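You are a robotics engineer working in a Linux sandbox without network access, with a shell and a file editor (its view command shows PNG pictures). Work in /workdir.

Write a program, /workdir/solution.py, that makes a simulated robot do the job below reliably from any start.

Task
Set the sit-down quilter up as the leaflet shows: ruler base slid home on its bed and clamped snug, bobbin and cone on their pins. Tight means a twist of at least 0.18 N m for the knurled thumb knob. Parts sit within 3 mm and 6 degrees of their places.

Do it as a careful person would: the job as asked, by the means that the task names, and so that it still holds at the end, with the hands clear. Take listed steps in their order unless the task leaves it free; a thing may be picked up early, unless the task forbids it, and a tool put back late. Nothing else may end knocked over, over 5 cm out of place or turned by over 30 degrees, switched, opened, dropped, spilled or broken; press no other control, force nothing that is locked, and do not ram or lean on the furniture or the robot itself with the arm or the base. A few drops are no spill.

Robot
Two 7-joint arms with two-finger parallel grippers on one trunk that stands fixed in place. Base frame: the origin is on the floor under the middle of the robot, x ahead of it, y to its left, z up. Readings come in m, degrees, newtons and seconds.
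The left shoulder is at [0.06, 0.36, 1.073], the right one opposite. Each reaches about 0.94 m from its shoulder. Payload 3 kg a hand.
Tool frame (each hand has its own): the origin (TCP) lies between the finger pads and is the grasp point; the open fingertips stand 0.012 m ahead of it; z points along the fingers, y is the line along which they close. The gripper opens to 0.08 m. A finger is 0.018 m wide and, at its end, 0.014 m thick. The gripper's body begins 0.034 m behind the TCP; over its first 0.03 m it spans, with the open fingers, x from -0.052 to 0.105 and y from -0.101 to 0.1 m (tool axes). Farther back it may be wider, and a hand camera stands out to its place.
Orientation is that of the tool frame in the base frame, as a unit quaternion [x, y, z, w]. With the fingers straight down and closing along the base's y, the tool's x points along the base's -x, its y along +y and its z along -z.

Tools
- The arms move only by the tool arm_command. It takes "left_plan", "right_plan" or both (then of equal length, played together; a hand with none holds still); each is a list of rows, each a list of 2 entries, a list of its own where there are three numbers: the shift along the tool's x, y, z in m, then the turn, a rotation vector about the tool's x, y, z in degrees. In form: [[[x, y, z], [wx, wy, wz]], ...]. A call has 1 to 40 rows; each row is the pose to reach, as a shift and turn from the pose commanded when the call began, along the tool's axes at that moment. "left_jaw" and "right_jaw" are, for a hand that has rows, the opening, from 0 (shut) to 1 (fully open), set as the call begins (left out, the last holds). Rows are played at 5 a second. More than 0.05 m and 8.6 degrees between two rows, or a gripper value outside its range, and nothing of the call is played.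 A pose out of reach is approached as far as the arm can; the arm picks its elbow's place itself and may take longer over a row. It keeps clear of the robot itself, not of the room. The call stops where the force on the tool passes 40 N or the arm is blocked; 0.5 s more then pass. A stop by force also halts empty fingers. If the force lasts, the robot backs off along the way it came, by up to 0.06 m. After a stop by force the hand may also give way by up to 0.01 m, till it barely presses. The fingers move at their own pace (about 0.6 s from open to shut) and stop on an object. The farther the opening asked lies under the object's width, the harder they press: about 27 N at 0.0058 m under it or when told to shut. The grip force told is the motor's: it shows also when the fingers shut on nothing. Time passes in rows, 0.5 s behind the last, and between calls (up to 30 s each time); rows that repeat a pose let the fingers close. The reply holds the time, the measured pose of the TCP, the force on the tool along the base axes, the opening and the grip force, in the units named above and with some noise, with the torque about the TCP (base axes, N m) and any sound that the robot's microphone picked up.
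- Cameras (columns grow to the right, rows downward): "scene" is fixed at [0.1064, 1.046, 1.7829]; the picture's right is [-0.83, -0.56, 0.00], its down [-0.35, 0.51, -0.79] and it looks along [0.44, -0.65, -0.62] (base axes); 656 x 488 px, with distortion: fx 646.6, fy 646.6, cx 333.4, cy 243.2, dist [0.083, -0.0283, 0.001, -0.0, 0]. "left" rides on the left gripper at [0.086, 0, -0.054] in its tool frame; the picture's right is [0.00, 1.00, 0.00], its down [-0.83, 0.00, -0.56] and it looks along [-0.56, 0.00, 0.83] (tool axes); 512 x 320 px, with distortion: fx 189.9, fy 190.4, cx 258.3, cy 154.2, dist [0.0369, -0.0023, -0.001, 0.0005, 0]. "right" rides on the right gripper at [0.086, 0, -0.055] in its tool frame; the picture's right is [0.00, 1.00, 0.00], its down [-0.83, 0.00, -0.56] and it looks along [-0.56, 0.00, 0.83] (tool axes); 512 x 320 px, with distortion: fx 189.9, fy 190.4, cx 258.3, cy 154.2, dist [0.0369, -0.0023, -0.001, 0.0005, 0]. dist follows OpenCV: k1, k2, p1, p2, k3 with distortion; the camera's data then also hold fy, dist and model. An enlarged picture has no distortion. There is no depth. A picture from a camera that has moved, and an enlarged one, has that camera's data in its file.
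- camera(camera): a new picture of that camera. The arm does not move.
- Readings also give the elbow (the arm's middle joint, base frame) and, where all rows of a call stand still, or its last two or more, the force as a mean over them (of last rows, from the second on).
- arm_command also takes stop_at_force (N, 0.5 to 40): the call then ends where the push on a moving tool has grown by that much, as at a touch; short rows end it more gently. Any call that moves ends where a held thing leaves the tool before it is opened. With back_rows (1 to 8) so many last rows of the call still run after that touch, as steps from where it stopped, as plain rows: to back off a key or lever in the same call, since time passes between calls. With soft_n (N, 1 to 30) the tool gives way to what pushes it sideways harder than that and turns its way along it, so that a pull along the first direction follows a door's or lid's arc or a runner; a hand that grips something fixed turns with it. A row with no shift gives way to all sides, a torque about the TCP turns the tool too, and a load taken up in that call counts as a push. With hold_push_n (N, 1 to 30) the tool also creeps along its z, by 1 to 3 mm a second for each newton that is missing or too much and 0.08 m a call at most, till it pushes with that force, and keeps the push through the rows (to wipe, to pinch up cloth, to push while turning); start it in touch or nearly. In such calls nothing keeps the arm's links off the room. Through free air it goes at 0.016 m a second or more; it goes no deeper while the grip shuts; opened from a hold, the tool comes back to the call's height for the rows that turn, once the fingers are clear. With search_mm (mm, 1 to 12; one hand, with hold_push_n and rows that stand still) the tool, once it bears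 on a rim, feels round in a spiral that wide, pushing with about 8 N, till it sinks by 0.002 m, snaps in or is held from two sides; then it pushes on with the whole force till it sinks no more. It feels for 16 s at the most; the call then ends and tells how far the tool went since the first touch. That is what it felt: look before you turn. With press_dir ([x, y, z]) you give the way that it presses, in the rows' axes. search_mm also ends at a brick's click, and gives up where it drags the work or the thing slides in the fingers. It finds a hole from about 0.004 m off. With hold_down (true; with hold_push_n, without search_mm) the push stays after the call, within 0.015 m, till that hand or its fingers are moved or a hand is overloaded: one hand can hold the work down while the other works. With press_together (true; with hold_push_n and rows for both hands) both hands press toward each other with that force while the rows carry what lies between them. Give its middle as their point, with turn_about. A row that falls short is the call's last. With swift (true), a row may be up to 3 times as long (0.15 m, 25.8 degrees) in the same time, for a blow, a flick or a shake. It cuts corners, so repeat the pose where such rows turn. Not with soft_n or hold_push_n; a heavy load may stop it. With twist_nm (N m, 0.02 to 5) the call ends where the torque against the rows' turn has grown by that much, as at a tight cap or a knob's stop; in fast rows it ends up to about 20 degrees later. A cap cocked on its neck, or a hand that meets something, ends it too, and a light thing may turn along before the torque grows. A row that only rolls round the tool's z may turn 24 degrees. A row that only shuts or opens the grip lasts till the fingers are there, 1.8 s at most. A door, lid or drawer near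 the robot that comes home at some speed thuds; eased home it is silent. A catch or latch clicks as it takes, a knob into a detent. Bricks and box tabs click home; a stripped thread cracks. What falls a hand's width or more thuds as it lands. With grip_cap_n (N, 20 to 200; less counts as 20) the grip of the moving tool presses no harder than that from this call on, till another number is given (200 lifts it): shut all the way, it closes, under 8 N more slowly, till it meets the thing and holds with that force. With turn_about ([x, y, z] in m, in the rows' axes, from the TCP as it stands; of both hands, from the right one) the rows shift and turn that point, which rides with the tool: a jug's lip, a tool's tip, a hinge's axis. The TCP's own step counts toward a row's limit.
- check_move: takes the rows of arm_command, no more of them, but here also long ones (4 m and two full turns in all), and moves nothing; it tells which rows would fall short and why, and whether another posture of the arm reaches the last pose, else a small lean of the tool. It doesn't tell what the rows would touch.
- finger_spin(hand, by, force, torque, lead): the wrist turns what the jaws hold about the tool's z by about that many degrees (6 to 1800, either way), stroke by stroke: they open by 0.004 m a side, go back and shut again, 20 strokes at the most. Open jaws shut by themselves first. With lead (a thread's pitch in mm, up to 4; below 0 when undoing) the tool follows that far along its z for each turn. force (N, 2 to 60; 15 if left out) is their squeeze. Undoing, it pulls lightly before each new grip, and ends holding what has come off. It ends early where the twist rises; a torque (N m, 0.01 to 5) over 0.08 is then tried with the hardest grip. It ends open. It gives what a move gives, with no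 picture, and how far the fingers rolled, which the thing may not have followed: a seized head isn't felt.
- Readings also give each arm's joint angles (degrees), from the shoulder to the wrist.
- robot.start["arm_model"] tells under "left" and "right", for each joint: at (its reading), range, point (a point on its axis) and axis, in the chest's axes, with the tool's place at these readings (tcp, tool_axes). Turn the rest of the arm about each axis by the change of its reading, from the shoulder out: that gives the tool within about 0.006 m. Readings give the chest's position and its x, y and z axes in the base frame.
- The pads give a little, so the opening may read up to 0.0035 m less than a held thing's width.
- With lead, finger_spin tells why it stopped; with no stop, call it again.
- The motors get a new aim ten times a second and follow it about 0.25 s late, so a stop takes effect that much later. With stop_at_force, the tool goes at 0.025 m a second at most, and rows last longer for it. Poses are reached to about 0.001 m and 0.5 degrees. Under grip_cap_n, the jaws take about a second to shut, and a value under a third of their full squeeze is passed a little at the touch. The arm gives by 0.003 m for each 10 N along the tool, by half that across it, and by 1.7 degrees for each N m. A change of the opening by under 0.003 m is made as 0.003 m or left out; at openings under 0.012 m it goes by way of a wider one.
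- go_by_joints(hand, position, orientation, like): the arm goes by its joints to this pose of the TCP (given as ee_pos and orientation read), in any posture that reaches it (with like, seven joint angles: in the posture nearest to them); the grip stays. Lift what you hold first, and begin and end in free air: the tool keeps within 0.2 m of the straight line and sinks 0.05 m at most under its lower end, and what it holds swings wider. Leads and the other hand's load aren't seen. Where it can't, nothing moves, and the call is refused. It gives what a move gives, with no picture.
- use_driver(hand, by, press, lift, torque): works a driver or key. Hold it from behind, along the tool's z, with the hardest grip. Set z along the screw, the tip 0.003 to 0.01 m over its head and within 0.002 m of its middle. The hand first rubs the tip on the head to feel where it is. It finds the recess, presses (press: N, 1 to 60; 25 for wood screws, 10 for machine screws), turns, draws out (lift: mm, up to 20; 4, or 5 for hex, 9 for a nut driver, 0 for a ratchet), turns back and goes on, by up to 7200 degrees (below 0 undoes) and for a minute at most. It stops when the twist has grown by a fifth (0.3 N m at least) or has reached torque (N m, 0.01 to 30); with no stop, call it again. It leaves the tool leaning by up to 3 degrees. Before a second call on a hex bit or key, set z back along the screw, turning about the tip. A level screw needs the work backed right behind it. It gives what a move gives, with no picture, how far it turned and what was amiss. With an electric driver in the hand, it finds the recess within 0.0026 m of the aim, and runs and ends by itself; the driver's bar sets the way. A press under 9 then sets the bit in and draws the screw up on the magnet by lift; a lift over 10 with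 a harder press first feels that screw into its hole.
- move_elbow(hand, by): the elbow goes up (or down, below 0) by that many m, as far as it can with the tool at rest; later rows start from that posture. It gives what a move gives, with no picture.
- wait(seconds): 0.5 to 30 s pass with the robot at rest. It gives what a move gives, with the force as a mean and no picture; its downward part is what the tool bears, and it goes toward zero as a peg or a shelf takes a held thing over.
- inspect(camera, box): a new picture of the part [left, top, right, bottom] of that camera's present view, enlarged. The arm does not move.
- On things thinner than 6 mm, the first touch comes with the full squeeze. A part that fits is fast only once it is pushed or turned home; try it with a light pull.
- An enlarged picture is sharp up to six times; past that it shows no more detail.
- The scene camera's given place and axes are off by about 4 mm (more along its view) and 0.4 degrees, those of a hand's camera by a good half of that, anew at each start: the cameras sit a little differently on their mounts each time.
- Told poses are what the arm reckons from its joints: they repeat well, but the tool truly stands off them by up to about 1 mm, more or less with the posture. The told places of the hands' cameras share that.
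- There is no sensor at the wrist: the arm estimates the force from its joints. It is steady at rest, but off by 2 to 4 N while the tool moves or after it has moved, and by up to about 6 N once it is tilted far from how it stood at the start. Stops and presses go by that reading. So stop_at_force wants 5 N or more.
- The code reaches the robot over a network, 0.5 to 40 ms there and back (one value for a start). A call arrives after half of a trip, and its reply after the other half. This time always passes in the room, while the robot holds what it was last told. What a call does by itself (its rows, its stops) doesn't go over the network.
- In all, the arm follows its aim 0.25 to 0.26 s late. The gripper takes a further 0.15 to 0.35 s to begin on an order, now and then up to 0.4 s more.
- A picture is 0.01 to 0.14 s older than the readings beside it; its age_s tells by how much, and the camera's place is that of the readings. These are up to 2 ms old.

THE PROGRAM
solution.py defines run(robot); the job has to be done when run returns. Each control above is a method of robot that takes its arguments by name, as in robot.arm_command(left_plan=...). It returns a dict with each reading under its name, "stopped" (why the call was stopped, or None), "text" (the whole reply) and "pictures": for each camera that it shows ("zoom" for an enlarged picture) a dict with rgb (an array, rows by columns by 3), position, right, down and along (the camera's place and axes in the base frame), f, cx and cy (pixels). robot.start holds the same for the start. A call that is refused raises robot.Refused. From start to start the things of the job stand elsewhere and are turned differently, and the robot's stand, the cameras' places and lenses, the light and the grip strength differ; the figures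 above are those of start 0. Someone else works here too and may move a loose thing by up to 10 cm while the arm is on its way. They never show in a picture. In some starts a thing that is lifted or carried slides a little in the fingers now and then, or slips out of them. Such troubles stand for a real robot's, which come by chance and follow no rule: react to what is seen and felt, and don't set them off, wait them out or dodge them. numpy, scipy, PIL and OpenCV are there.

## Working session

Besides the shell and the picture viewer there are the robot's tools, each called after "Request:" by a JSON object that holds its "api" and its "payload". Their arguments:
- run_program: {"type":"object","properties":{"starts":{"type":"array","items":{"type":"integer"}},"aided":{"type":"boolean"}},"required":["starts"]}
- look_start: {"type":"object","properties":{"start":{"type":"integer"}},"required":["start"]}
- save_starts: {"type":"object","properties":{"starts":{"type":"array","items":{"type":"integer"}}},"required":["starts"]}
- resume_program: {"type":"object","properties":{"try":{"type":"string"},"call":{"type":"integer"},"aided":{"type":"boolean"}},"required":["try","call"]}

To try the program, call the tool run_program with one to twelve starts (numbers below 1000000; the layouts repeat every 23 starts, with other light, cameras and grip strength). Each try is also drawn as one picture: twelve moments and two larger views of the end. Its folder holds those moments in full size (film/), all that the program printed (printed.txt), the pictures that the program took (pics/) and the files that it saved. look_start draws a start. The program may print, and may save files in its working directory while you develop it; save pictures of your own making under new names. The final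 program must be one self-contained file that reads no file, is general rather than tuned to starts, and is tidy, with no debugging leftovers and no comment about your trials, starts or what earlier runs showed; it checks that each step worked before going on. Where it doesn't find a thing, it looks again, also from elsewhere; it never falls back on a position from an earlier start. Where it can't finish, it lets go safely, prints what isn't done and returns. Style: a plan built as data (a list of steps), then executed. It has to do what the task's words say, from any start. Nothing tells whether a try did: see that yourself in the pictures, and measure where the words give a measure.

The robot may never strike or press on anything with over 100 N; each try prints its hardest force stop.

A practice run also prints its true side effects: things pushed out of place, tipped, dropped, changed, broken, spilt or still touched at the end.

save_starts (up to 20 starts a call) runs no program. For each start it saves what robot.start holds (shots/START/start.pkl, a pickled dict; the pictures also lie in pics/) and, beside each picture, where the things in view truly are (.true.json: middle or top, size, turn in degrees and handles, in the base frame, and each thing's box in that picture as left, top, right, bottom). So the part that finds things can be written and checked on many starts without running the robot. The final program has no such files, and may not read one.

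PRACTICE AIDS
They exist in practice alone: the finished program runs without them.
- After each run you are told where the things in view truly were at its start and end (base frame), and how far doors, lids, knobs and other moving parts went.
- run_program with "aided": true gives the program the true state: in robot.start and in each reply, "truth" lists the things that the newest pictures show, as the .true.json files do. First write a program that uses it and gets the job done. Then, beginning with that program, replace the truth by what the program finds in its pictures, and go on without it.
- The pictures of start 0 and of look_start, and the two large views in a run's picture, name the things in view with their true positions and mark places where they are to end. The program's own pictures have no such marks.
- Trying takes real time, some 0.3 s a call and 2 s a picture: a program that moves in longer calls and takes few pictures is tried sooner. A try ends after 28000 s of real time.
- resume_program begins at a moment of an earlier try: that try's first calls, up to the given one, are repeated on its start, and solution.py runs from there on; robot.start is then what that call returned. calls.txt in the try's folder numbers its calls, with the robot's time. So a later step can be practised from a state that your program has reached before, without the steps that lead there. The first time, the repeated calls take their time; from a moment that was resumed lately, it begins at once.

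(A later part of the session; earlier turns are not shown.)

```bash
cd /workdir/dev; cat f_find.py g_bench.py h_handle.py
```

```text
# ---------------------------------------------------------------- finding things

def likely_spots(part, views, spots, hiders, count):
    """Where, on a grid (rows, columns, 3) of spots, the pictures show a patch of the part's tint and size."""
    tint, cell = part.features[0].tint, norm(spots[0, 0] - spots[0, 1])
    best = np.zeros(spots.shape[:2])
    for view in views:
        seen = view.shows(spots, hiders)
        if seen.any():
            strength = view.sample(tint or dark, 0.7, view.project(spots))
            patch, around = (ndimage.gaussian_filter(strength * seen, k * part.radius / cell)
                             / (ndimage.gaussian_filter(1.0 * seen, k * part.radius / cell) + 1e-6) for k in (0.4, 1.2))
            best = np.maximum(best, seen * (patch - np.maximum(around, np.median(strength[seen]))))
    peaks = np.argwhere((best == ndimage.maximum_filter(best, int(1.5 * part.radius / cell))) & (best > 0.004))
    return [spots[tuple(peak)] for peak in sorted(peaks, key=lambda peak: -best[tuple(peak)])[:count]]


def sharpest(views, point, hiders, count=3):
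    """The views that show a point best, one for each place of a camera."""
    chosen = []
    for view in sorted(views, key=lambda view: norm(view.eye - point) / view.f):
        if view.shows(point, hiders, 12) and all(norm(view.eye - other.eye) > 0.01 for other in chosen):
            chosen.append(view)
    return chosen[:count]


def evidence(features, pose, views, width, hiders=()):
    """How well (up to 1) the tints inside and outside of the outlines agree with the pose."""
    return scan(features, views, [pose], np.zeros((1, 3)), width, hiders)[0]


def match(part, views, spot, heights, hiders):
    """The part's best pose on a support near the spot, as (certainty, pose)."""
    views = sharpest(views, spot, hiders)
    spread, step = 0.5 * part.radius + 0.006, 0.0015 + 0.045 * part.radius
    found = [(0.0, None)]
    for height in heights if views else ():
        eye, z = views[0].eye, height + part.centre(part.rests[0])[2]
        x, y, _ = eye + (spot - eye) * (z - eye[2]) / (spot[2] - eye[2])
        found.append(scan(part.features, views, [shift(x, y, height) @ rest for rest in part.rests],
                          grid((-spread, spread, step), (-spread, spread, step), (0, 0, 1)), 0.75 * step, hiders))
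    score, pose = max(found, key=lambda candidate: candidate[0])
    if score < 0.2:
        return 0.0, None
    pose, share = fit(part.features, pose, views[:1], level(0.01, 0.0003, 6), 1.2 * step, hiders)
    pose = max([pose] + [pose @ twin for twin in part.twins],
               key=lambda pose: evidence(part.marks, pose, views[:1], 0.002, hiders))
    return share * min(evidence([feature], pose, views[:1], 0.6 * step, hiders) for feature in part.features), pose


# ---------------------------------------------------------------- the bench: what lies where

DOWN = aimed((0, 0, 0), -Z, -X)
SURE = 0.5
# Where a camera stands and what it looks at to search the table (the machine's frame).
VANTAGES = [((-0.27, 0.02, 0.36), (-0.13, 0.02, 0)), ((-0.27, -0.42, 0.36), (-0.1, -0.42, 0)),
            ((0.04, 0.16, 0.34), (0.07, -0.04, 0)), ((0.04, -0.54, 0.34), (0.07, -0.36, 0)),
            ((-0.2, 0.26, 0.38), (-0.05, 0.26, 0)), ((-0.27, -0.16, 0.2), (-0.05, -0.14, 0)),
            ((0.11, -0.2, 0.47), (0.11, -0.18, 0))]

# Ways round the ends of the machine.
DETOURS = [[(0.08, -0.52, 0), (-0.15, -0.52, 0)], [(0.04, 0.19, 0), (-0.18, 0.17, 0)], [(-0.19, -0.1, 0)]]


class Bench:
    """The two hands, the machine and the loose things as they were last seen."""

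    def __init__(self, robot):
        self.room, readings = Room(), dict(robot.start)
        self.hands = self.left, self.right = [Hand(robot, side, self.room, readings) for side in ("left", "right")]
        self.left.other, self.right.other = self.right, self.left
        self.machine, self.table_front = None, None
        self.poses, self.views = {}, []

    def note(self, part, pose):
        self.poses[part] = pose
        self.room.things[part.name] = [block.at(pose) for block in part.blocks]

    def forget(self, part):
        self.room.things.pop(part.name, None)

    def hiders(self, *skip):
        return self.room.blocks(("table", "stand", "risers", "parts board") + skip)

    def on_machine(self, pose):
        return inv(self.machine) @ pose

    def nearest_hands(self, point):
        return sorted(self.hands, key=lambda hand: norm(hand.kin.shoulder[:3, 3] - point))

    def stand_by(self, hand):
        rest = moved(DOWN, (0.45, 0.52 * hand.kin.outward, 1.14))
        if apart(hand.pose, rest)[0] > 0.05:
            hand.travel([rest])

    def face(self, hand, point, eyes):
        """Brings a hand's camera to the first of the places from where it can well look at the point."""
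        options = []
        for rank, eye in enumerate(eyes):
            for roll in (0, 35, -35, 70, -70, 110, -110, 180):
                tool = aimed(eye, point - eye, np.cross(X + Z, point - eye)) @ turn(Z, roll) @ inv(NOMINAL_MOUNT)
                options.append((tool, 0.05 * rank + abs(roll) / 900))
        tool = hand.best_pose(options)
        if tool is not None:
            hand.travel([tool])
        return tool is not None

    def find_machine(self):
        """Looks down on the table from both sides and finds the machine and the table's edge."""
        for x, middle in ((0.62, 0.03), (0.68, 0.2), (0.68, -0.15)):
            for hand in self.nearest_hands(vec(0, middle * 10, 1)):
                hand.travel([moved(DOWN, (x, middle + 0.25 * hand.kin.outward, 1.14))], WIDE_OPEN)
                if hand.mount is NOMINAL_MOUNT:
                    hand.calibrate()
            self.views = self.left.panorama() + self.right.panorama()
            rests = [on_plane(x + 0.18, middle + 0.12, TABLE, yaw) for yaw in range(-12, 13, 3)]
            _, pose = scan([FOOT, NEEDLE_PLATE], self.views[::3], rests,
                           grid((-0.15, 0.15, 0.008), (-0.28, 0.25, 0.008), (0, 0, 1)), 0.006)
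            pose, share = fit([FOOT, NEEDLE_PLATE, CONE_PIN], pose, self.views, level(0.02, 0, 4), 0.008)
            if share > 0.45:
                self.place_machine(pose)
                edge, _ = fit([TABLE_EDGE], pose, self.views, vec(0.02, 0, 0, 0, 0, 0), 0.012)
                self.table_front = TABLE_FRONT + self.on_machine(edge)[0, 3]
                self.room.table_front = edge[0, 3] + TABLE_FRONT
                return
        raise Trouble("the machine is not in sight")

    def place_machine(self, pose):
        self.machine = pose
        self.room.things["machine"] = [block.at(pose) for block in MACHINE_BLOCKS]
        self.room.things["pins"] = [block.at(pose) for block in PINS]
        self.room.things["table"] = [block.at(pose) for block in (TABLE_TOP, TABLE_FRAME)]
        self.room.things["furnishings"] = [block.at(pose) for block in (LEAFLET, *REGULATOR)]
        self.room.detours = [list(apply(pose, points)) for points in DETOURS]

    def match(self, part, views, spot):
        heights = [TABLE] if part in (BASE, BOARD) else self.room.supports(spot, (part.name, *(p.name for p in LOOSE)))
        return match(part, views, spot, heights, self.hiders(part.name))

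    def search(self, part, views, hand=None):
        """Notes the part where the views show it; a hand's camera, if given, enlarges each likely spot."""
        xs, ys = np.meshgrid(np.arange(-0.26, 0.17, 0.004), np.arange(-0.6, 0.44, 0.004))
        spots = apply(self.machine, np.stack([xs, ys, 0 * xs + 0.006 + part.centre(part.rests[0])[2]], -1))
        likely = likely_spots(part, views, spots, self.hiders(part.name), 5)
        if part is BASE:
            likely = list(spots[-35:60:-35, 12:-20:32].reshape(-1, 3))
        if part is KNOB and BOARD in self.poses:
            likely = [apply(self.poses[BOARD], (x, 0, 0.028)) for x in (-0.0685, 0.0685)] + likely
        for spot in ([part.centre(self.poses[part])] if part in self.poses else []) + likely:
            certainty, pose = self.match(part, views, spot)
            if hand and certainty < part.sure and part.radius < 0.05:
                certainty, pose = self.match(part, [hand.look(spot, 3 * part.radius)], spot)
            if certainty >= part.sure:
                self.note(part, pose)
                return True
        return False

    def find(self, part):
        """Looks for a part from one vantage after another, those near its last place first."""
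        self.forget(part)
        vantages = [apply(self.machine, pair) for pair in VANTAGES]
        if part in self.poses:
            vantages.sort(key=lambda pair: norm(pair[1] - self.poses[part][:3, 3]))
        for eye, point in vantages:
            eyes = [eye + offset for offset in (0 * X, 0.05 * Z, -0.05 * X, 0.1 * Z - 0.08 * X)]
            for hand in self.nearest_hands(eye):
                self.stand_by(hand.other)
                if self.face(hand, point, eyes):
                    if self.search(part, [hand.look(point, 1), hand.look(point, 0.15)], hand):
                        return
                    break
        raise Trouble(f"the {part.name} is not to be seen")

    def take_stock(self):
        """Finds the machine and every loose thing."""
        self.find_machine()
        self.stock(JAW)
        missing = [part for part in (BOARD, JAW, BASE, CONE, WASHER, KNOB, BOBBIN) if not self.stock(part)]
        for part in missing:
            self.find(part)

    def stock(self, part):
        found = self.search(part, self.views)
        if found and part is BOARD:
            self.room.things["risers"] = [block.at(self.poses[BOARD]) for block in RISERS]
        return found


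# ---------------------------------------------------------------- taking and setting down

class Grip:
    """Where the tool stands in a part's frame, how wide the part is there and how little the grip is liked."""

    def __init__(self, pose, width, cost=0.0):
        self.pose, self.width, self.cost = pose, width, cost
        self.opening = min(max(width + 0.018, 0.036), WIDE_OPEN)


def from_above(width, tips, tilt, at=(0, 0), yaw=0, cost=0.0):
    """A grip whose fingertips go down to the given height; a positive tilt raises the camera."""
    tool = turn(Z, yaw) @ DOWN @ turn(Y, tilt)
    anchor = apply(tool, (-0.006 * np.sin(np.radians(2 * tilt)), 0, 0.012))
    lowest = apply(tool, [(x, 0, 0.012) for x in (-0.009, 0.009)])[:, 2].min()
    return Grip(moved(tool, (at[0] - anchor[0], at[1] - anchor[1], tips - lowest)), width, cost + abs(tilt) / 200)


def across(width, height, tilt, short=0.003, cost=0.0):
    """A grip on a turned part at a height of its axis, with the TCP short of the axis."""
    return Grip(shift(z=height) @ DOWN @ turn(Y, tilt) @ shift(z=-short), width, cost)


class Goal:
    """A pose for a part, the way back from it to where its approach begins, and the things it is fitted to."""

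    def __init__(self, pose, lead=0.03 * Z, near=(), cost=0.0):
        self.pose, self.lead, self.near, self.cost = pose, lead, near, cost

    def path(self, grip_pose):
        at = self.pose @ grip_pose
        return [moved(at, self.lead), at, at @ shift(z=-0.04)]


TILTS = (0, 15, -15, 30, -28, 45, 60)
CARRY_GRIPS = {
    BOBBIN: [from_above(0.025, 0.0012, tilt) for tilt in TILTS],
    WASHER: [from_above(0.0218, 0.0008, tilt) for tilt in TILTS[:5]],
    KNOB: [from_above(0.015, KNOB_HEAD + 0.008, tilt) for tilt in TILTS] + [
        across(0.015, 0.037, 70, 0.002), across(0.028, 0.01, 90), across(0.028, 0.01, -90)],
    CONE: [from_above(0.0216, 0.0885, tilt) for tilt in TILTS],
    JAW: [from_above(0.052, 0.0012 - JAW_THICK, tilt, (0, y), yaw, abs(y) * 5)
          for tilt in TILTS[:6] for yaw in (90, -90) for y in (0, -0.02, 0.02)]}
PARKING_RIGHT = grid((-0.2, -0.02, 0.03), (-0.555, -0.46, 0.03), (0, 0, 1))
PARKING_LEFT = grid((-0.17, -0.11, 0.03), (0.16, 0.33, 0.04), (0, 0, 1))


def spins(part, pose):
    """The poses in which a part looks the same."""
    return [pose @ turn(Z, yaw) for yaw in range(0, 360, 15)] if part.turned else [pose]


def underside(part, pose):
    return min(block.at(pose).bottom for block in part.blocks)


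class Handler(Bench):
    """Picks parts up, keeps track of how they sit in the fingers, and sets them down."""

    def roomy(self, paths, cost, *surroundings):
        """Those of the paths that leave the hand room, as (cost, path)."""
        rooms = self.room.hand_room([path[1] for path in paths], *surroundings)
        kept = np.flatnonzero(rooms > 0.003)
        if len(kept):
            rooms[kept] = self.room.hand_room([along(paths[i]) for i in kept], *surroundings).min(1)
        return [(cost + max(1 - room / 0.014, 0), path) for path, room in zip(paths, rooms) if room > 0.003]

    def pick_paths(self, part, grip):
        """Ways in and out, along the fingers or from straight above."""
        found = []
        for upright in (0, 1):
            paths = []
            for pose in spins(part, self.poses[part]):
                at = pose @ grip.pose
                back = Z if upright else -at[:3, 2]
                paths.append([moved(at, 0.07 * back), at, moved(at, 0.015 * Z), moved(at, 0.015 * Z + 0.025 * back)])
            found += self.roomy(paths, 0.15 * upright, grip.opening, (part.name,), underside(part, self.poses[part]), ("risers",))
        return found

    def put_paths(self, part, grip, goals):
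        found = []
        for goal in goals:
            paths = [Goal(pose, goal.lead).path(grip.pose) for pose in spins(part, goal.pose)]
            floor = underside(part, goal.pose) if goal.lead[2] > 0.01 else TABLE
            found += self.roomy(paths, goal.cost, grip.width + 0.012, (part.name,), floor, goal.near)
        return found

    def plan(self, part, grips, goals, hands=None):
        """The hand, grip, first posture and paths of the cheapest way to bring a part to a goal, or None."""
        queue, tolls, tries = [], {}, 0
        for grip in grips:
            picks = self.pick_paths(part, grip)
            puts = self.put_paths(part, grip, goals) if picks else []
            for (pick_cost, pick), (put_cost, put), hand in itertools.product(picks, puts, hands or self.hands):
                turning = np.arccos(np.clip((np.sum(pick[1][:3, :3] * put[1][:3, :3]) - 1) / 2, -1, 1))
                reach = sum(abs(path[1][1, 3] - hand.kin.shoulder[1, 3]) for path in (pick, put))
                queue.append((grip.cost + pick_cost + put_cost + turning / 9 + reach / 4, len(queue), 0, hand, grip, pick, put))
        heapq.heapify(queue)
        while queue and tries < 16:
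            cost, number, checked, hand, grip, pick, put = heapq.heappop(queue)
            if checked < 2:
                path = (pick, put)[checked]
                if (hand, id(path)) not in tolls:
                    tolls[hand, id(path)] = 1 - hand.posture_for(path)[0]
                if tolls[hand, id(path)] < 0.8:
                    heapq.heappush(queue, (cost + tolls[hand, id(path)], number, checked + 1, hand, grip, pick, put))
                continue
            tries += 1
            for way in self.room.ways(pick[-1], put[0], grip.width, apply(inv(grip.pose), part.corners), (part.name,)):
                postures = hand.postures_along(way[1:], put, pick)
                if postures is not None:
                    print("plan", part.name, hand.side, round(cost, 2), tries, len(way), pick[1][:3, 2], pick[1][:3, 0], put[1][:3, 2], put[1][:3, 0])
                    return hand, grip, postures[0], pick, put
        return None

    def close_in(self, hand, part, grip, lead):
        """Approaches a part while watching it; tells whether it still lies where it was seen."""
        views = []
        for share_of_way in (1, 0.45):
            pose = self.poses[part]
            if views:
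                hand.go(moved(pose @ grip.pose, share_of_way * lead), step=0.02)
            views.append(hand.look(part.centre(pose), 1.3 * part.radius + 0.012))
            pose, share = fit(part.features, pose, views, level(0.006, 0.001, 4), 0.006, self.hiders(part.name))
            certainty = evidence(part.features, pose, views[-1:], 0.0015, self.hiders(part.name))
            print("  close", part.name, round(share, 2), round(certainty, 2), pose[:3, 3] - self.poses[part][:3, 3])
            if share < 0.35 or certainty < 0.35:
                return False
            upright = part.turned and abs(pose[2, 2]) > 0.9
            self.note(part, frame(self.poses[part][:3, :3], pose[:3, 3]) if upright else pose)
        return True

    def look_again(self, hand, part):
        self.forget(part)
        if not self.search(part, [hand.look(part.centre(self.poses[part]), part.radius + 0.11)], hand):
            self.find(part)

    def pick(self, hand, part, grip, path, posture=None):
        """Picks a part up; if it is not where it was seen, finds it again and says no."""
        self.note(part, path[1] @ inv(grip.pose))
        self.stand_by(hand.other)
        hand.travel(path, grip.opening, posture)
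        if self.close_in(hand, part, grip, path[0][:3, 3] - path[1][:3, 3]) and self.grasp(hand, part, grip):
            miss = hand.aim[:3, 3] - path[1][:3, 3]
            hand.go(*[moved(pose, miss) for pose in path[2:]], step=0.008)
            self.check_hold(hand)
            return True
        hand.go(path[0], opening=grip.opening)
        self.look_again(hand, part)
        return False

    def fetch(self, part, grips, goals, hands=None):
        """Brings a part to where its approach to a goal begins. Gives the hand and the goal's pose, or None."""
        for _ in range(4):
            move = self.plan(part, grips, goals, hands)
            if not move:
                return None
            hand, grip, posture, pick, put = move
            if self.pick(hand, part, grip, pick, posture):
                hand.carry(put)
                self.check_hold(hand)
                return hand, put[1] @ inv(grip.pose)
        raise Trouble(f"the {part.name} could not be gripped")

    def grasp(self, hand, part, grip):
        goal = self.poses[part] @ grip.pose
        if hand.slide(goal, step=0.008, stop_at_force=12):
            return False
        hand.settle(goal)
        hand.fingers(0)
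        if not -0.004 < hand.gap - grip.width < 0.0015:
            hand.fingers(grip.opening)
            return False
        seat = inv(hand.pose) @ self.poses[part]
        hand.part, hand.width, hand.seat = part, hand.gap, moved(seat, Y * (inv(grip.pose)[1, 3] - seat[1, 3]))
        self.forget(part)
        return True

    def check_hold(self, hand):
        """Looks at how the part sits between the fingers and takes note of any slip."""
        part, pose = hand.part, hand.load
        if hand.gap < hand.width - 0.004:
            raise Trouble(f"the {part.name} has left the fingers")
        if part is BASE:
            return
        view = hand.look(part.centre(pose), 1.3 * part.radius + 0.008)
        features, tool = part.features + part.marks, hand.pose
        kept, share = fit(features, pose, [view], vec(0.0002, 0.0002, 0.0002, 0.2, 0.2, 0.2), 0.001, about=tool)
        slid, slid_share = fit(features, pose, [view], vec(0.002, 0.0003, 0.002, 0.5, 4, 0.5), 0.005, about=tool)
        print("  hold", part.name, *[f"{s:.2f} {apply(inv(tool), part.centre(p)) * 1000 - part.centre(hand.seat) * 1000} {np.round(rotation_to(hand.seat, inv(tool) @ p) @ hand.seat[:3, :3].T, 1)}"
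                                     for s, p in ((share, kept), (slid_share, slid))])
        hand.seat = inv(tool) @ (slid if slid_share > share + 0.15 else kept)

    def release(self, hand, back=0.04):
        """Opens the fingers, draws the hand back and notes where the part was left."""
        part, pose = hand.part, hand.load
        hand.fingers(hand.width + 0.012)
        hand.part = None
        self.note(part, pose)
        hand.go(hand.aim @ shift(z=-back), step=0.012)

    def put_down(self, hand, pose):
        """Lowers the held part on to its support and lets it go."""
        goal = pose @ inv(hand.seat)
        hand.go(moved(goal, 0.008 * Z), step=0.012)
        hand.slide(moved(goal, -0.0006 * Z), step=0.002, stop_at_force=8)
        self.release(hand)

    def free_spots(self, part, spots, rests):
        """Goals at those of the spots that are clearest of other things."""
        points = apply(self.machine, spots)
        room = self.room.clearance(points[:, None] + 0.01 * Z, part.radius, (part.name, "table"))
        costs = 5 * np.maximum(0.08 - room, 0) + 0.3 * norm(points - self.poses[part][:3, 3], axis=1)
        return [Goal(frame(self.machine[:3, :3], points[i]) @ rest, cost=costs[i])
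                for i in np.argsort(costs)[:3] if room[i] > 0.01 for rest in rests]

    def park(self, part, spots, rests):
        """Sets a part down out of the way, in one of the given rests."""
        fetched = self.fetch(part, CARRY_GRIPS[part], self.free_spots(part, spots, rests))
        if not fetched:
            raise Trouble(f"no hand can move the {part.name}")
        self.put_down(*fetched)
        return fetched[0]
```

```bash
cd /workdir/dev; cat i_base.py j_clamp.py x0.py logrob.py mk.sh g.py last.sh tr.sh; for e in e11 e12 e13; do echo "# ---- $e"; cat $e.py; done
```

```text
# ---------------------------------------------------------------- the ruler base

ROD_GRIPS = [Grip(aimed((0.005, -0.0476, STUD[2]), Z, side * X), 0.027) for side in (-1, 1)]
EDGE_GRIP = Grip(shift(-0.057, -0.028, PLATE / 2) @ turn(Z, 10) @ aimed((0, 0, 0), X, -Y), PLATE)
HOME = -0.0346


class BaseFitter(Handler):
    """Turns the ruler base over and slides it on to the bed."""

    def on_bed(self, y, x=0.0, z=0.0):
        return self.machine @ shift(x, y, BED_TOP + z)

    def edge_path(self, base):
        at = base @ EDGE_GRIP.pose
        return [at @ shift(z=-0.05), at, moved(at, 0.05 * Z)]

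    def bring_to_edge(self):
        """Lays the upturned base over the table's edge, where its plate can be gripped."""
        hand = self.left
        places = [self.machine @ on_plane(self.table_front - 0.021, 0.22, PLATE, yaw) @ turn(X, 180)
                  @ shift(*-EDGE_GRIP.pose[:2, 3]) for yaw in (50, 55, 60)]
        place = max(places, key=lambda place: min(hand.posture_for(self.edge_path(place))[0], 0.8))

        def carry(grip):
            return [moved(self.poses[BASE] @ grip.pose, 0.05 * Z), moved(place @ grip.pose, 0.05 * Z), place @ grip.pose,
                    moved(place @ grip.pose, 0.15 * Z)]

        self.take(BASE, ROD_GRIPS, lambda hand, grip: hand.posture_for(carry(grip))[0], [hand], carry)
        goal = place @ inv(hand.seat)
        hand.go(moved(goal, 0.05 * Z), step=0.02, degrees=5)
        hand.go(moved(goal, 0.012 * Z), step=0.015)
        hand.slide(moved(goal, -0.001 * Z), step=0.004, stop_at_force=10)
        self.release(hand, 0.05, 0.15)
        self.look_again(hand, BASE)

    def take_by_edge(self):
        hand = self.left
        path = self.edge_path(self.poses[BASE])
        hand.travel(path, EDGE_GRIP.opening)
        if not self.grasp(hand, BASE, EDGE_GRIP):
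            hand.go(path[0])
            raise Trouble("the ruler base's edge could not be gripped")
        hand.go(path[2], step=0.008)

    def turn_over(self):
        """Rolls the base over while it hangs from the fingers, so that its weight cannot twist it in them."""
        hand = self.left
        start, home = (self.on_bed(y, 0, 0.003) @ inv(hand.seat) for y in (0.155, HOME))
        hanging = self.machine @ on_plane(-0.08, 0.24, 0.22, 70) @ aimed((0, 0, 0), X, Y) @ turn(X, 72)
        halfway = self.machine @ on_plane(-0.08, 0.19, BED_TOP + 0.006, 45) @ frame(EDGE_GRIP.pose[:3, :3])
        for joints in hand.postures_along([hanging, hanging @ turn(Z, 90), hanging @ turn(Z, 180), halfway, start],
                                          [start, home]):
            hand.hop(joints)
        self.check_hold(hand)

    def sight_plate(self, base):
        """The right hand's look at plate and needle plate; gives the base's pose and renews the machine's."""
        hand = self.right
        middle = apply(self.machine, (0, -0.02, BED_TOP))
        views = [hand.look(apply(base, (0.01, -0.04, 0)), 0.13), hand.look(middle, 0.06)]
        hiders = [block.at(self.left.pose) for block in self.left.finger_blocks() + [CAMERA]] + self.hiders(BASE.name)
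        machine, seen = fit([NEEDLE_PLATE, BED_STRIP], self.machine, views, level(0.004, 0.0005, 0.5), 0.005,
                            [block.at(base) for block in PLATE_BLOCKS], )
        base, share = fit([PLATE_TOP], base, views, level(0.006, 0.001, 4, 0.5), 0.008, hiders)
        print("  sight", round(seen, 2), round(share, 2), (inv(self.machine) @ machine)[:3, 3], rotation_to(self.machine, machine))
        return machine, base


# ---------------------------------------------------------------- the clamp

# Where the clamp's parts belong, in the ruler base's frame.
JAW_FACE = -0.0505
PLACES = {JAW: aimed((JAW_FACE, STUD[1] + 0.002, STUD[2] + 0.025), -X, -Y),
          WASHER: aimed((JAW_FACE, *STUD[1:]), -X, Z),
          KNOB: aimed((JAW_FACE - WASHER_THICK - KNOB_LENGTH, *STUD[1:]), X, -Z)}
FITTING_GRIPS = {
    JAW: [from_above(0.052, 0.002 - JAW_THICK, tilt, (0, y), -90, 10 * abs(y + 0.01) + tilt / 150)
          for tilt in (-10, -20, -28) for y in (-0.01, 0, -0.02)],
    WASHER: [from_above(0.0218, 0.0008, tilt, cost=tilt / 150) for tilt in (-10, -20, -28)],
    KNOB: [Grip(shift(rise) @ across(0.028, 0.01, tilt, 0).pose, 0.028, cost)
           for tilt, rise, cost in ((133, 0.004, 0), (125, 0.004, 0.1))]}


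class ClampFitter(BaseFitter):
    """Puts jaw, washer and knob on the ruler base's stud."""

    def sight_rods(self, hand):
        """Measures the rods from both sides of where the hand stands."""
        base, start, views = self.poses[BASE], hand.aim, []
        for side in (-1, 1):
            for aside in (0.055, 0.04):
                station = moved(start, base[:3, :3] @ vec(-0.01, side * aside, 0.015))
                if hand.just_ahead([station], 0.15):
                    hand.go(station, step=0.02)
                    views.append(hand.look(apply(base, STUD + (0.016, 0.008, 0)), 0.028))
                    views[-1].hiders += [block.at(hand.load) for block in hand.part.blocks]
                    hand.go(start, step=0.02)
                    break
        seen, share = fit(ROD_ENDS, base, views, level(0.003, 0.001, 0.3), 0.003, self.hiders(BASE.name), base @ shift(*STUD))
        print("  rods", len(views), round(share, 2), (apply(inv(base) @ seen, STUD) - STUD) * 1000, rotation_to(base, seen))
        return seen
import pickle
def viewpose(point,az,el,dist,roll=0):
    d=turn(Z,az)[:3,:3]@vec(np.cos(np.radians(el)),0,-np.sin(np.radians(el)))
    return aimed(point-dist*d,d,turn(Z,az)[:3,:3]@Y)@turn(Z,roll)@inv(NOMINAL_MOUNT)
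def up(P,h): return moved(P,h*Z)
def scenezoom(J,point,r):
    p=J.left.robot.start['pictures']['scene']; d=point-p['position']
    u=p['cx']+p['f']*(d@p['right'])/(d@p['along']); v=p['cy']+p['f']*(d@p['down'])/(d@p['along']); w=p['f']*r/(d@p['along'])
    J.left.call('inspect',camera='scene',box=[int(max(0,u-1.34*w)),int(max(0,v-w)),int(min(655,u+1.34*w)),int(min(487,v+w))])
def save(J,name='state'):
    r=J.left.robot
    extra={k:v for k,v in J.__dict__.items() if k not in('room','hands','left','right','poses','views')}
    extra['done']=[p.name for p in extra.get('done',[])]
    pickle.dump(dict(start=r.start,room={k:[(b.half,b.corner,b.pose) for b in v] for k,v in J.room.things.items()},front=J.room.table_front,extra=extra,poses={p.name:P for p,P in J.poses.items()},
        hands=[dict(mount=h.mount,aim=h.aim,seat=h.seat,width=h.width,part=h.part and h.part.name) for h in J.hands]),open(name+'.pkl','wb'))
    print('SAVED',name,'at call',r.n)
def restore(robot,cls,path):
    S=pickle.load(open(f'/workdir/runs/{path}.pkl','rb')); now=dict(robot.start); robot.start=S['start']
    J=cls(robot); J.left.readings.update(now); J.room.things={k:[Block(-h,h,c,p) for h,c,p in v] for k,v in S['room'].items()}; J.room.table_front=S['front']; J.__dict__.update(S['extra'])
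    names={p.name:p for p in LOOSE+[BOARD]}
    J.done=[names[k] for k in J.done]
    J.poses={names[k]:v for k,v in S['poses'].items()}
    for h,d in zip(J.hands,S['hands']): h.__dict__.update(d); h.part=names.get(d['part'])
    return J


# ---- development harness
import pickle as _pk
class _Log:
    def __init__(s,robot):
        s._r=robot; s.start=robot.start; s.Refused=robot.Refused; s._f=open('log.pkl','wb'); _pk.dump(('start',{},robot.start),s._f); s._f.flush(); s.n=0
    def __getattr__(s,name):
        fn=getattr(s._r,name)
        def call(**k):
            s.n+=1
            try: r=fn(**k)
            except s.Refused as e:
                print(f'[{s.n}] {name} REFUSED {e}'); raise
            _pk.dump((name,k,dict(r)),s._f); s._f.flush()
            if name not in('inspect','camera','check_move'):
                for h in ('left','right'):
                    if h+'_plan' in k or k.get('hand')==h or (name=='wait' and h=='left'):
                        o={a:(round(b,3) if isinstance(b,float) else b) for a,b in k.items() if not a.endswith('_plan') and a not in('position','orientation','like','hand','press_dir')}
                        print(f"[{s.n}] {name[:3]} {h[0]}{len(k.get(h+'_plan',[]))} t{r['t']:.0f} {r[h+'_ee_pos']} F{r.get(h+'_mean force',r[h+'_force'])} M{r[h+'_wrist_torque']} g{r[h+'_finger_gap']}/{r[h+'_grasp_force']} q{[round(x) for x in r[h+'_joint angles']]} {o or ''} {'STOP '+str(r['stopped']) if r['stopped'] else ''}".replace(', ',','))
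                extra=[l for l in r['text'].split('\n') if not l.startswith(('t:','left_','right_','chest')) and 'joints allow a turn' not in l]
                if extra: print('      ',extra)
            return r
        return call
_run=run
def run(robot):
    np.set_printoptions(precision=4,suppress=True,linewidth=160)
    import contextlib,traceback,time
    t0=time.process_time()
    with open('trace.txt','w',buffering=1) as f, contextlib.redirect_stdout(f):
        try: _run(_Log(robot))
        except Exception: traceback.print_exc(file=f)
    print('cpu %.0f'%(time.process_time()-t0), open('trace.txt').read().strip().split('\n')[-1][:200])
#!/bin/bash
cd /workdir/dev; cat [a-z]_*.py "$@" logrob.py > ../solution.py; python3 -m py_compile ../solution.py
import os,sys,glob,json
exec(''.join(open(f).read() for f in sorted(glob.glob('/workdir/dev/[a-z]_*.py'))))
import devlib as D, lib0
from scipy.optimize import least_squares
G=globals()
DM=shift(0.00063,-0.00029,0.00205)@turn(vec(0.16,0.322,-0.048),1)
def V4(run,i,dm=DM):
    f=glob.glob('/workdir/runs/%03d_start0/pics/%03d_*.png'%(run,i))[0][:-4]
    p=lib0.load(f); return View(p,camera_pose(p)@dm)
def VL(L,i,dm=DM):
    p=L[i][2]['pictures']['zoom']; return View(p,camera_pose(p)@dm)
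def tri(obs):
    M=np.zeros((3,3)); b=np.zeros(3)
    for v,u in obs:
        d=unit(v.rays(u)); Q=np.eye(3)-np.outer(d,d); M+=Q; b+=Q@v.eye
    return np.linalg.solve(M,b)
def wire(view,solids,pose,im=None,k=1,col=(255,0,0)):
    im=cv2.resize(view.rgb.astype(np.uint8),None,fx=k,fy=k,interpolation=cv2.INTER_CUBIC) if im is None else im
    for s in solids:
        u=np.clip((view.project(apply(pose,s))+.5)*k-.5,-3000,3000)
        for ring in u: cv2.polylines(im,[np.round(ring*8).astype(np.int32)],True,col,1,cv2.LINE_AA,3)
        if len(s[0])<=8:
            for a,b in zip(*u): cv2.line(im,tuple(np.round(a*8).astype(int)),tuple(np.round(b*8).astype(int)),col,1,cv2.LINE_AA,3)
    return im
from scipy.spatial import cKDTree
def bundle(make,p0,views,reaches=(8,5,3,2.5,2.5),fixed=(),sig=3):
    names=[k for k in p0 if k not in fixed]; p=dict(p0)
    for reach in reaches:
        obs=[]
        F,pose=make(p)
        for vi,v in enumerate(views):
            for fi,f in enumerate(F):
                pts,n=visible_edges(f,pose,v,4,())
                if len(pts)<3: continue
                u=v.project(apply(pose,pts)); e,c=find_edges(v,f.tint,u,n,reach); obs.append((vi,fi,u,n,e,c))
        def off(q):
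            F,pose=make(q); out=[]
            for vi,fi,u,n,e,c in obs:
                pts,m=F[fi].edges(pose,views[vi],1); w=views[vi].project(apply(pose,pts))
                j=cKDTree(np.c_[w,m*10]).query(np.c_[u,n*10])[1]; out.append(np.sum((w[j]-u)*m[j],1))
            return np.concatenate(out)
        o0=off(p); J=np.array([np.clip((off({**p,k:p[k]+0.1})-o0)/0.1,-15,15) for k in names]).T
        e=np.concatenate([o[4] for o in obs]); c=np.concatenate([o[5] for o in obs]); d=np.zeros(len(names))
        for tol in (1,.5,.3,.25,.25):
            w=c/(1+((e-J@d)/(tol*reach))**2)**2/reach**2
            H=J.T*w@J+np.eye(len(names))/sig**2
            d=np.linalg.solve(H,J.T@(w*e)-np.array([p[k]-p0[k] for k in names])/sig**2)
        for k,x in zip(names,d): p[k]+=x
    print('share',np.mean(c*(abs(e-J@d)<1.3)).round(2),' '.join(f'{k}={p[k]:.2f}±{s:.2f}' for k,s in zip(names,np.sqrt(np.diag(inv(H))))))
    return p
def along_x(s): return s[...,[2,0,1]]
def along_y(s): return s[...,[1,2,0]]
def mm(*a): return np.array(a,float)/1000
def dots(views,F,pose,cols=3,k=1,name='a',hiders=()):
    ims=[]
    for v in views:
        im=cv2.resize(v.rgb.astype(np.uint8),None,fx=k,fy=k,interpolation=cv2.INTER_CUBIC)
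        for f in F:
            p,n=visible_edges(f,pose,v,5/k,hiders)
            for u in (v.project(apply(pose,p))+.5)*k-.5: cv2.circle(im,tuple(np.round(u*8).astype(int)),6,(255,0,0),-1,cv2.LINE_AA,3)
        ims.append(im)
    D.show(ims,cols,name)
import pickle,types
def fake(s):
    S=pickle.load(open('/workdir/dev/survey.pkl','rb'))[s]
    rb=types.SimpleNamespace(start=pickle.load(open(f'/workdir/shots/{s}/start.pkl','rb')))
    room=Room(); rd=dict(rb.start); L=Hand(rb,'left',room,rd); R=Hand(rb,'right',room,rd); L.other=R; R.other=L
    M=on_plane(*S['M'][:2,3],TABLE,yaw_of(S['M']))
    room.things['table']=[b.at(M) for b in (TABLE_TOP,TABLE_FRAME,LEAFLET,*REGULATOR)]
    room.things['machine']=[b.at(M) for b in MACHINE_BLOCKS+PINS]
    return S,M,room,L,R
exec(open('/workdir/dev/x0.py').read())
def revive(path,cls=None):
    d=glob.glob('/workdir/runs/'+path.split('/')[0]+'_*')[0]; L=D.readlog(d)
    S=pickle.load(open(d+'/'+path.split('/')[1]+'.pkl','rb'))
    return L,lambda n:restore(types.SimpleNamespace(start=state_at(L,n)),cls or BaseFitter,d.split('/')[-1]+'/'+path.split('/')[1])
def state_at(L,n):
    s={}
    for _,_,r in L[:n+1]: s.update(r)
    return s
def view_at(J,L,n):
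    h=getattr(J,L[n][1]['camera']); old=dict(h.readings); h.readings.update(state_at(L,n))
    h.call=lambda *a,**k:L[n][2]; v=h.picture([0,0,1,1]); del h.call; h.readings.update(old); return v
#!/bin/bash
# last.sh [n pics] [cols] : montage of the last n zooms of the newest run
cd /workdir/dev; python3 - "$@" <<'P'
import sys,glob,devlib as D,os
a=sys.argv[1:]; n=int(a[0]) if a else 6; cols=int(a[1]) if len(a)>1 else 3
d=a[2] if len(a)>2 else sorted(glob.glob('/workdir/runs/*_start*'))[-1]
L=D.readlog(d); z=[(i,r['pictures']['zoom']['rgb']) for i,(nm,k,r) in enumerate(L) if nm=='inspect'][-n:]
import cv2
z=[(i,p if p.shape[1]==512 else cv2.resize(p,(430,320),interpolation=cv2.INTER_AREA)) for i,p in z]
print(d,[i for i,_ in z]); D.show([p for _,p in z],cols)
P
#!/bin/bash
# tr.sh [dir] : trace without the plain moves
d=${1:-$(ls -d /workdir/runs/*_start* | tail -1)}; grep -v '^\[' $d/trace.txt | cut -c1-${W:-220}; grep -E 'STOP|REFUSED' $d/trace.txt | cut -c1-260
# ---- e11
def run(robot):
    J=BaseFitter(robot)
    J.take_stock()
    print('M',J.machine[:3,3],yaw_of(J.machine),J.table_front,{p.name:np.round(J.on_machine(P)[:3,3],4) for p,P in J.poses.items()})
    J.bring_to_edge(); save(J,"edge"); J.take_by_edge(); J.turn_over()
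    point=apply(J.machine,(0,0,BED_TOP))
    print(J.face(J.right,point,[apply(J.machine,e) for e in [(-0.13,-0.06,0.40),(-0.17,-0.1,0.40),(-0.2,-0.14,0.38)]]))
    J.right.look(point,0.16); J.right.look(point,0.06)
    J.left.look(point,1)
    save(J)
# ---- e12
def run(robot):
    J=restore(robot,BaseFitter,'017_start0/state'); L,R=J.left,J.right
    def sight():
        point=apply(J.machine,(0,0,BED_TOP)); base=L.load
        V=[R.look(point,0.16),R.look(point,0.06)]
        hid=[b.at(L.pose) for b in L.finger_blocks()+[CAMERA]]+J.hiders()
        m,s=fit([NEEDLE_PLATE],J.machine,V,level(0.004,0,0),0.004,[b.at(base) for b in PLATE_BLOCKS] if J.on_machine(base)[1,3]>0.11 else [])
        b,s2=fit([PLATE_OUTLINE],base,V,level(0.006,0.0005,4,0.5),0.006,hid,about=shift(*L.pose[:3,3]))
        print('sight',s,J.on_machine(m)[:3,3],s2,(inv(m)@b)[:3,3],rotation_to(m,b),'aim',J.on_machine(base)[:3,3])
        return J.machine@inv(m)@b
    L.seat=inv(L.pose)@sight()
    for y in (0.13,0.09,0.05,0.01):
        print(L.slide(J.on_bed(y,0.0005,0.002)@inv(L.seat),step=0.005,stop_at_force=10))
        if y in(0.13,0.01): sight()
    L.slide(J.on_bed(0.01,0.0,0.0)@inv(L.seat),step=0.005,stop_at_force=10)
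    J.release(L,0.03,0.05)
    R.look(apply(J.machine,(0,0,BED_TOP)),0.16); L.look(J.machine[:3,3],1)
    save(J)
# ---- e13
def run(robot):
    J=restore(robot,BaseFitter,'018_start0/state'); L,R=J.left,J.right
    J.stand_by(R)
    P=lambda y,z=0: J.machine@shift(0,y+SHUT_END+0.009,BED_TOP+0.007+z)@aimed((0,0,0),-Z,Y)
    L.go(moved(L.aim,(-0.02,0.05,0.03)))
    path=[P(0.025,0.04),P(0.025),P(HOME),P(HOME+0.01,0.05)]
    L.travel(path,0.04); L.go(path[1])
    print(L.slide(P(HOME+0.004),step=0.005,stop_at_force=10))
    print(L.slide(P(HOME-0.004),step=0.001,stop_at_force=7)); print('touch',J.on_machine(L.pose)[:3,3]-J.on_machine(P(HOME))[:3,3])
    L.go(P(HOME+0.01),path[3]); J.note(BASE,J.on_bed(HOME))
    J.stand_by(L)
    tip=apply(J.on_bed(HOME),STUD)
    for pitch,yaw,back in ((20,0,0.10),(20,0,0.04),(20,25,0.05),(20,-25,0.05)):
        T=shift(*tip)@turn(Z,yaw)@aimed((0,0,0),X,Z)@turn(Y,-pitch)@shift(0,0,-back)
        R.travel([moved(T,0.02*Z)],0.08); R.look(tip+(0.02,0.008,0.0),0.06); R.look(tip+(0.015,0.008,0),0.025)
    save(J)
```

```bash
cd /workdir/dev; for e in e14 e15 e16 e17 e18; do echo "# ---- $e"; cat $e.py; done; cat ../runs/025_start0/trace.txt | tail -40
```

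```text
# ---- e14
LYING=shift(-0.02,0,0.014)@turn(Y,90)
def run(robot):
    J=restore(robot,BaseFitter,'019_start0/state'); L,R=J.left,J.right
    J.place_machine(J.machine@shift(0,0.0024,0)); J.note(BASE,J.on_bed(HOME))
    h=J.park(KNOB,PARKING_LEFT,[turn(Z,a)@LYING for a in (0,-30,30)])
    for i in range(3):
        v=h.look(KNOB.centre(J.poses[KNOB]),0.04); p,s=fit(KNOB.features,J.poses[KNOB],[v],level(0.01,0,10),0.006); print('lying',s,J.on_machine(p)[:3,3],p[:3,2]); h.call('wait',seconds=10)
    save(J)
# ---- e15
def run(robot):
    J=restore(robot,ClampFitter,'020_start0/state'); L,R=J.left,J.right
    B=J.poses[BASE]; J.note(JAW,J.machine@on_plane(-0.182,0.046,0.026)@frame(J.on_machine(J.poses[JAW])[:3,:3]))
    h,pose=J.fetch(JAW,FITTING_GRIPS[JAW],[Goal(B@PLACES[JAW],-0.058*B[:3,0],(BASE.name,'machine'))])
    save(J,'held')
    B=J.sight_rods(h); J.check_hold(h)
    T=lambda x: B@shift(x)@PLACES[JAW]@inv(h.seat)
    h.go(T(-0.044),step=0.01); h.settle(T(-0.044))
    for x in (-0.034,-0.026,-0.016,-0.004,0.002):
        st=h.slide(T(x),step=0.0015,stop_at_force=7); print(x,st,apply(inv(B@PLACES[JAW]),h.load[:3,3])*1000)
        if st: break
    h.look(h.load[:3,3],0.06)
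    if st and x<0: return
    J.release(h); h.look(J.poses[JAW][:3,3],0.06); scenezoom(J,J.poses[JAW][:3,3],0.1)
    save(J)
# ---- e16
def run(robot):
    J=restore(robot,ClampFitter,'022_start0/state'); L,R=J.left,J.right
    B=J.poses[BASE]
    h,pose=J.fetch(WASHER,FITTING_GRIPS[WASHER],[Goal(B@shift(-0.02)@PLACES[WASHER],-0.035*B[:3,0],(BASE.name,))])
    save(J,'held')
    B=J.sight_rods(h); J.check_hold(h)
    spin=inv(J.poses[BASE]@PLACES[WASHER])@pose; spin[:3,3]=0
    T=lambda x: B@shift(x)@PLACES[WASHER]@spin@inv(h.seat)
    h.go(T(-0.035),step=0.01); h.settle(T(-0.035)); h.look(h.load[:3,3],0.025)
    for x in (-0.026,-0.0165):
        st=h.slide(T(x),step=0.001,stop_at_force=7); print(x,st,apply(inv(B@PLACES[WASHER]),h.load[:3,3])*1000)
        if st: break
    h.look(h.load[:3,3],0.03)
    if st and x<-0.02: return
    J.release(h,0.03); h.look(J.poses[WASHER][:3,3],0.03); scenezoom(J,J.poses[JAW][:3,3],0.1)
    save(J)
# ---- e17
def run(robot):
    J=restore(robot,ClampFitter,'023_start0/state'); L,R=J.left,J.right
    B=J.poses[BASE]
    h,pose=J.fetch(KNOB,FITTING_GRIPS[KNOB],[Goal(B@shift(-0.02)@PLACES[KNOB],-0.03*B[:3,0],(BASE.name,))])
    B=J.sight_rods(h); J.check_hold(h)
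    J.spin=spin=inv(J.poses[BASE]@PLACES[KNOB])@pose; spin[:3,3]=0; J.note(BASE,B)
    T=lambda x: B@shift(x)@PLACES[KNOB]@spin@inv(h.seat)
    h.go(T(-0.03),step=0.01); h.settle(T(-0.03)); h.look(apply(B,STUD),0.025)
    save(J,'held')
    for x in (-0.022,-0.015,-0.008,0):
        st=h.slide(T(x),step=0.001,stop_at_force=6); print(x,st,apply(inv(B@PLACES[KNOB]),h.load[:3,3])*1000)
        if st: break
    h.look(apply(B,STUD),0.03); scenezoom(J,J.poses[JAW][:3,3],0.1)
    save(J)
# ---- e18
def run(robot):
    J=restore(robot,ClampFitter,'024_start0/held'); h=J.left; B=J.poses[BASE]
    c=KNOB.centre(h.seat); h.seat=shift(*(c-vec(1.03,-0.13,-0.88)/1000))@turn(Y,-2.3)@shift(*-c)@h.seat
    J.check_hold(h)
    T=lambda x,a=0: B@shift(x)@PLACES[KNOB]@turn(Z,a)@J.spin@inv(h.seat)
    where=lambda: apply(inv(B@PLACES[KNOB]),apply(h.load,(0,0,KNOB_LENGTH)))*1000-(0,0,48)
    h.go(T(-0.03),step=0.01); h.settle(T(-0.03))
    for x in (-0.022,-0.015,-0.008,0):
        st=h.slide(T(x),step=0.001,stop_at_force=6); print(x,bool(st),where())
        if st: break
    h.look(apply(B,STUD),0.03); scenezoom(J,J.poses[JAW][:3,3],0.06)
    save(J)
  hold knob 0.49 [-0.0391 -0.0756 -0.0446] [ 0. -0. -0.] 0.90 [ 1.0947 -0.2449 -1.0329] [ 0.2  3.9 -0.1]
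[2] arm l3 t376 [0.7068,0.1185,0.8153] F[0.39,0.11,-1.15] M[-0.14,-0.08,0.04] g0.0271/26.7 q[-26,57,51,106,-115,40,-82]  
[3] arm l11 t379 [0.7129,0.1188,0.8145] F[-4.42,-0.25,-1.96] M[-0.23,-0.03,0.11] g0.0271/26.3 q[-26,57,51,105,-114,40,-83] {'stop_at_force': 6} 
-0.022 False [  1.0018   0.079  -23.9156]
[4] arm l9 t381 [0.7148,0.1178,0.8144] F[-3.5,0.1,-1.9] M[-0.12,-0.08,0.2] g0.0271/27.3 q[-25,57,51,104,-114,40,-83] {'stop_at_force': 6} STOP stopped in row 6 (left hand): the force on the tool changed by as much as was asked; the commanded pose now lies on the row's line,as far along as the tool got
       ["stopped in row 6 (left hand): the force on the tool changed by as much as was asked; the commanded pose now lies on the row's line, as far along as the tool got"]
-0.015 True [  1.005   -0.8895 -22.0068]
SAVED state at call 6
```

View /workdir/start0/pics/000_scene.png

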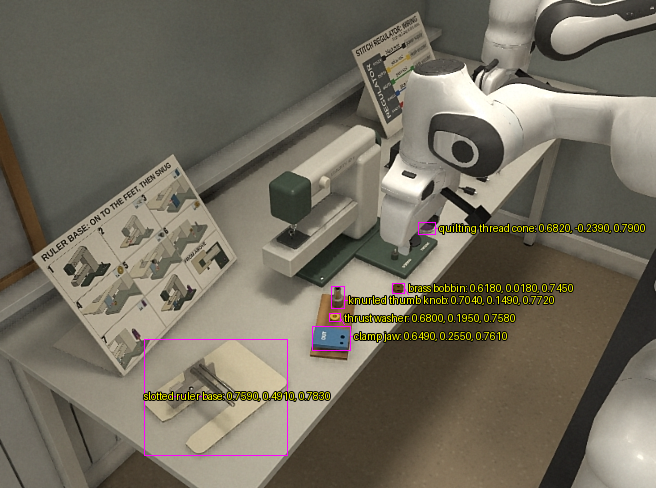

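View /workdir/pics/a.png

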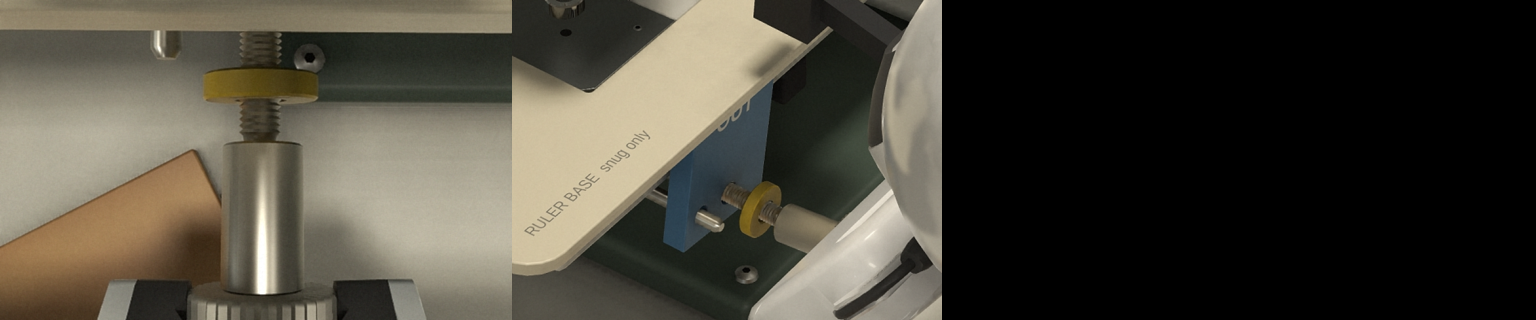

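```bash
cd /workdir; tail -8 runs/025_start0/calls.txt | cut -c1-200; cat dev/devlib.py; grep -n "true\|knob" runs/025_start0/printed.txt | head; ls runs/025_start0; ls pics | head -50
```

```text
292 375.1 s arm_command
293 375.1 s inspect
294 375.2 s inspect
295 376.4 s arm_command
296 379.1 s arm_command
297 380.7 s arm_command
298 380.7 s inspect
299 380.7 s inspect
import pickle,glob,numpy as np
def readlog(d):
    if isinstance(d,int): d=sorted(glob.glob('/workdir/runs/%03d_*'%d))[0]
    out=[]
    with open(d+'/log.pkl','rb') as f:
        while True:
            try: out.append(pickle.load(f))
            except EOFError: return out
def grid(ims,cols,name='a'):
    from PIL import Image
    h=max(i.shape[0] for i in ims); w=max(i.shape[1] for i in ims)
    M=np.zeros((h*((len(ims)+cols-1)//cols),w*cols,3),np.uint8)
    for k,i in enumerate(ims): M[h*(k//cols):h*(k//cols)+i.shape[0],w*(k%cols):w*(k%cols)+i.shape[1]]=i if i.ndim==3 else i[...,None]
    Image.fromarray(M).save('/workdir/pics/%s.png'%name)
np.set_printoptions(precision=4,suppress=True,linewidth=160)
import cv2
def draw(G,view,features,pose,hiders=(),k=1,im=None):
    im=cv2.resize(view.rgb.astype(np.uint8),None,fx=k,fy=k,interpolation=cv2.INTER_CUBIC) if im is None else im
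    for f in features:
        p,n=G['visible_edges'](f,pose,view,4,hiders)
        for u in (view.project(G['apply'](pose,p))+0.5)*k-0.5:
            im[int(round(u[1])),int(round(u[0]))]=(255,0,0)
            if k>1: im[int(round(u[1]))+1,int(round(u[0]))]=(255,0,0)
    return im
def toolpose(G,r,h): return G['frame'](G['Rotation'].from_quat(r[h+'_orientation']).as_matrix(),r[h+'_ee_pos'])

show=grid
calls.txt
film
film.png
log.pkl
pics
printed.txt
solution.py
state.pkl
trace.txt
a.png
b.png
c.png
m0.png
m1.png
```

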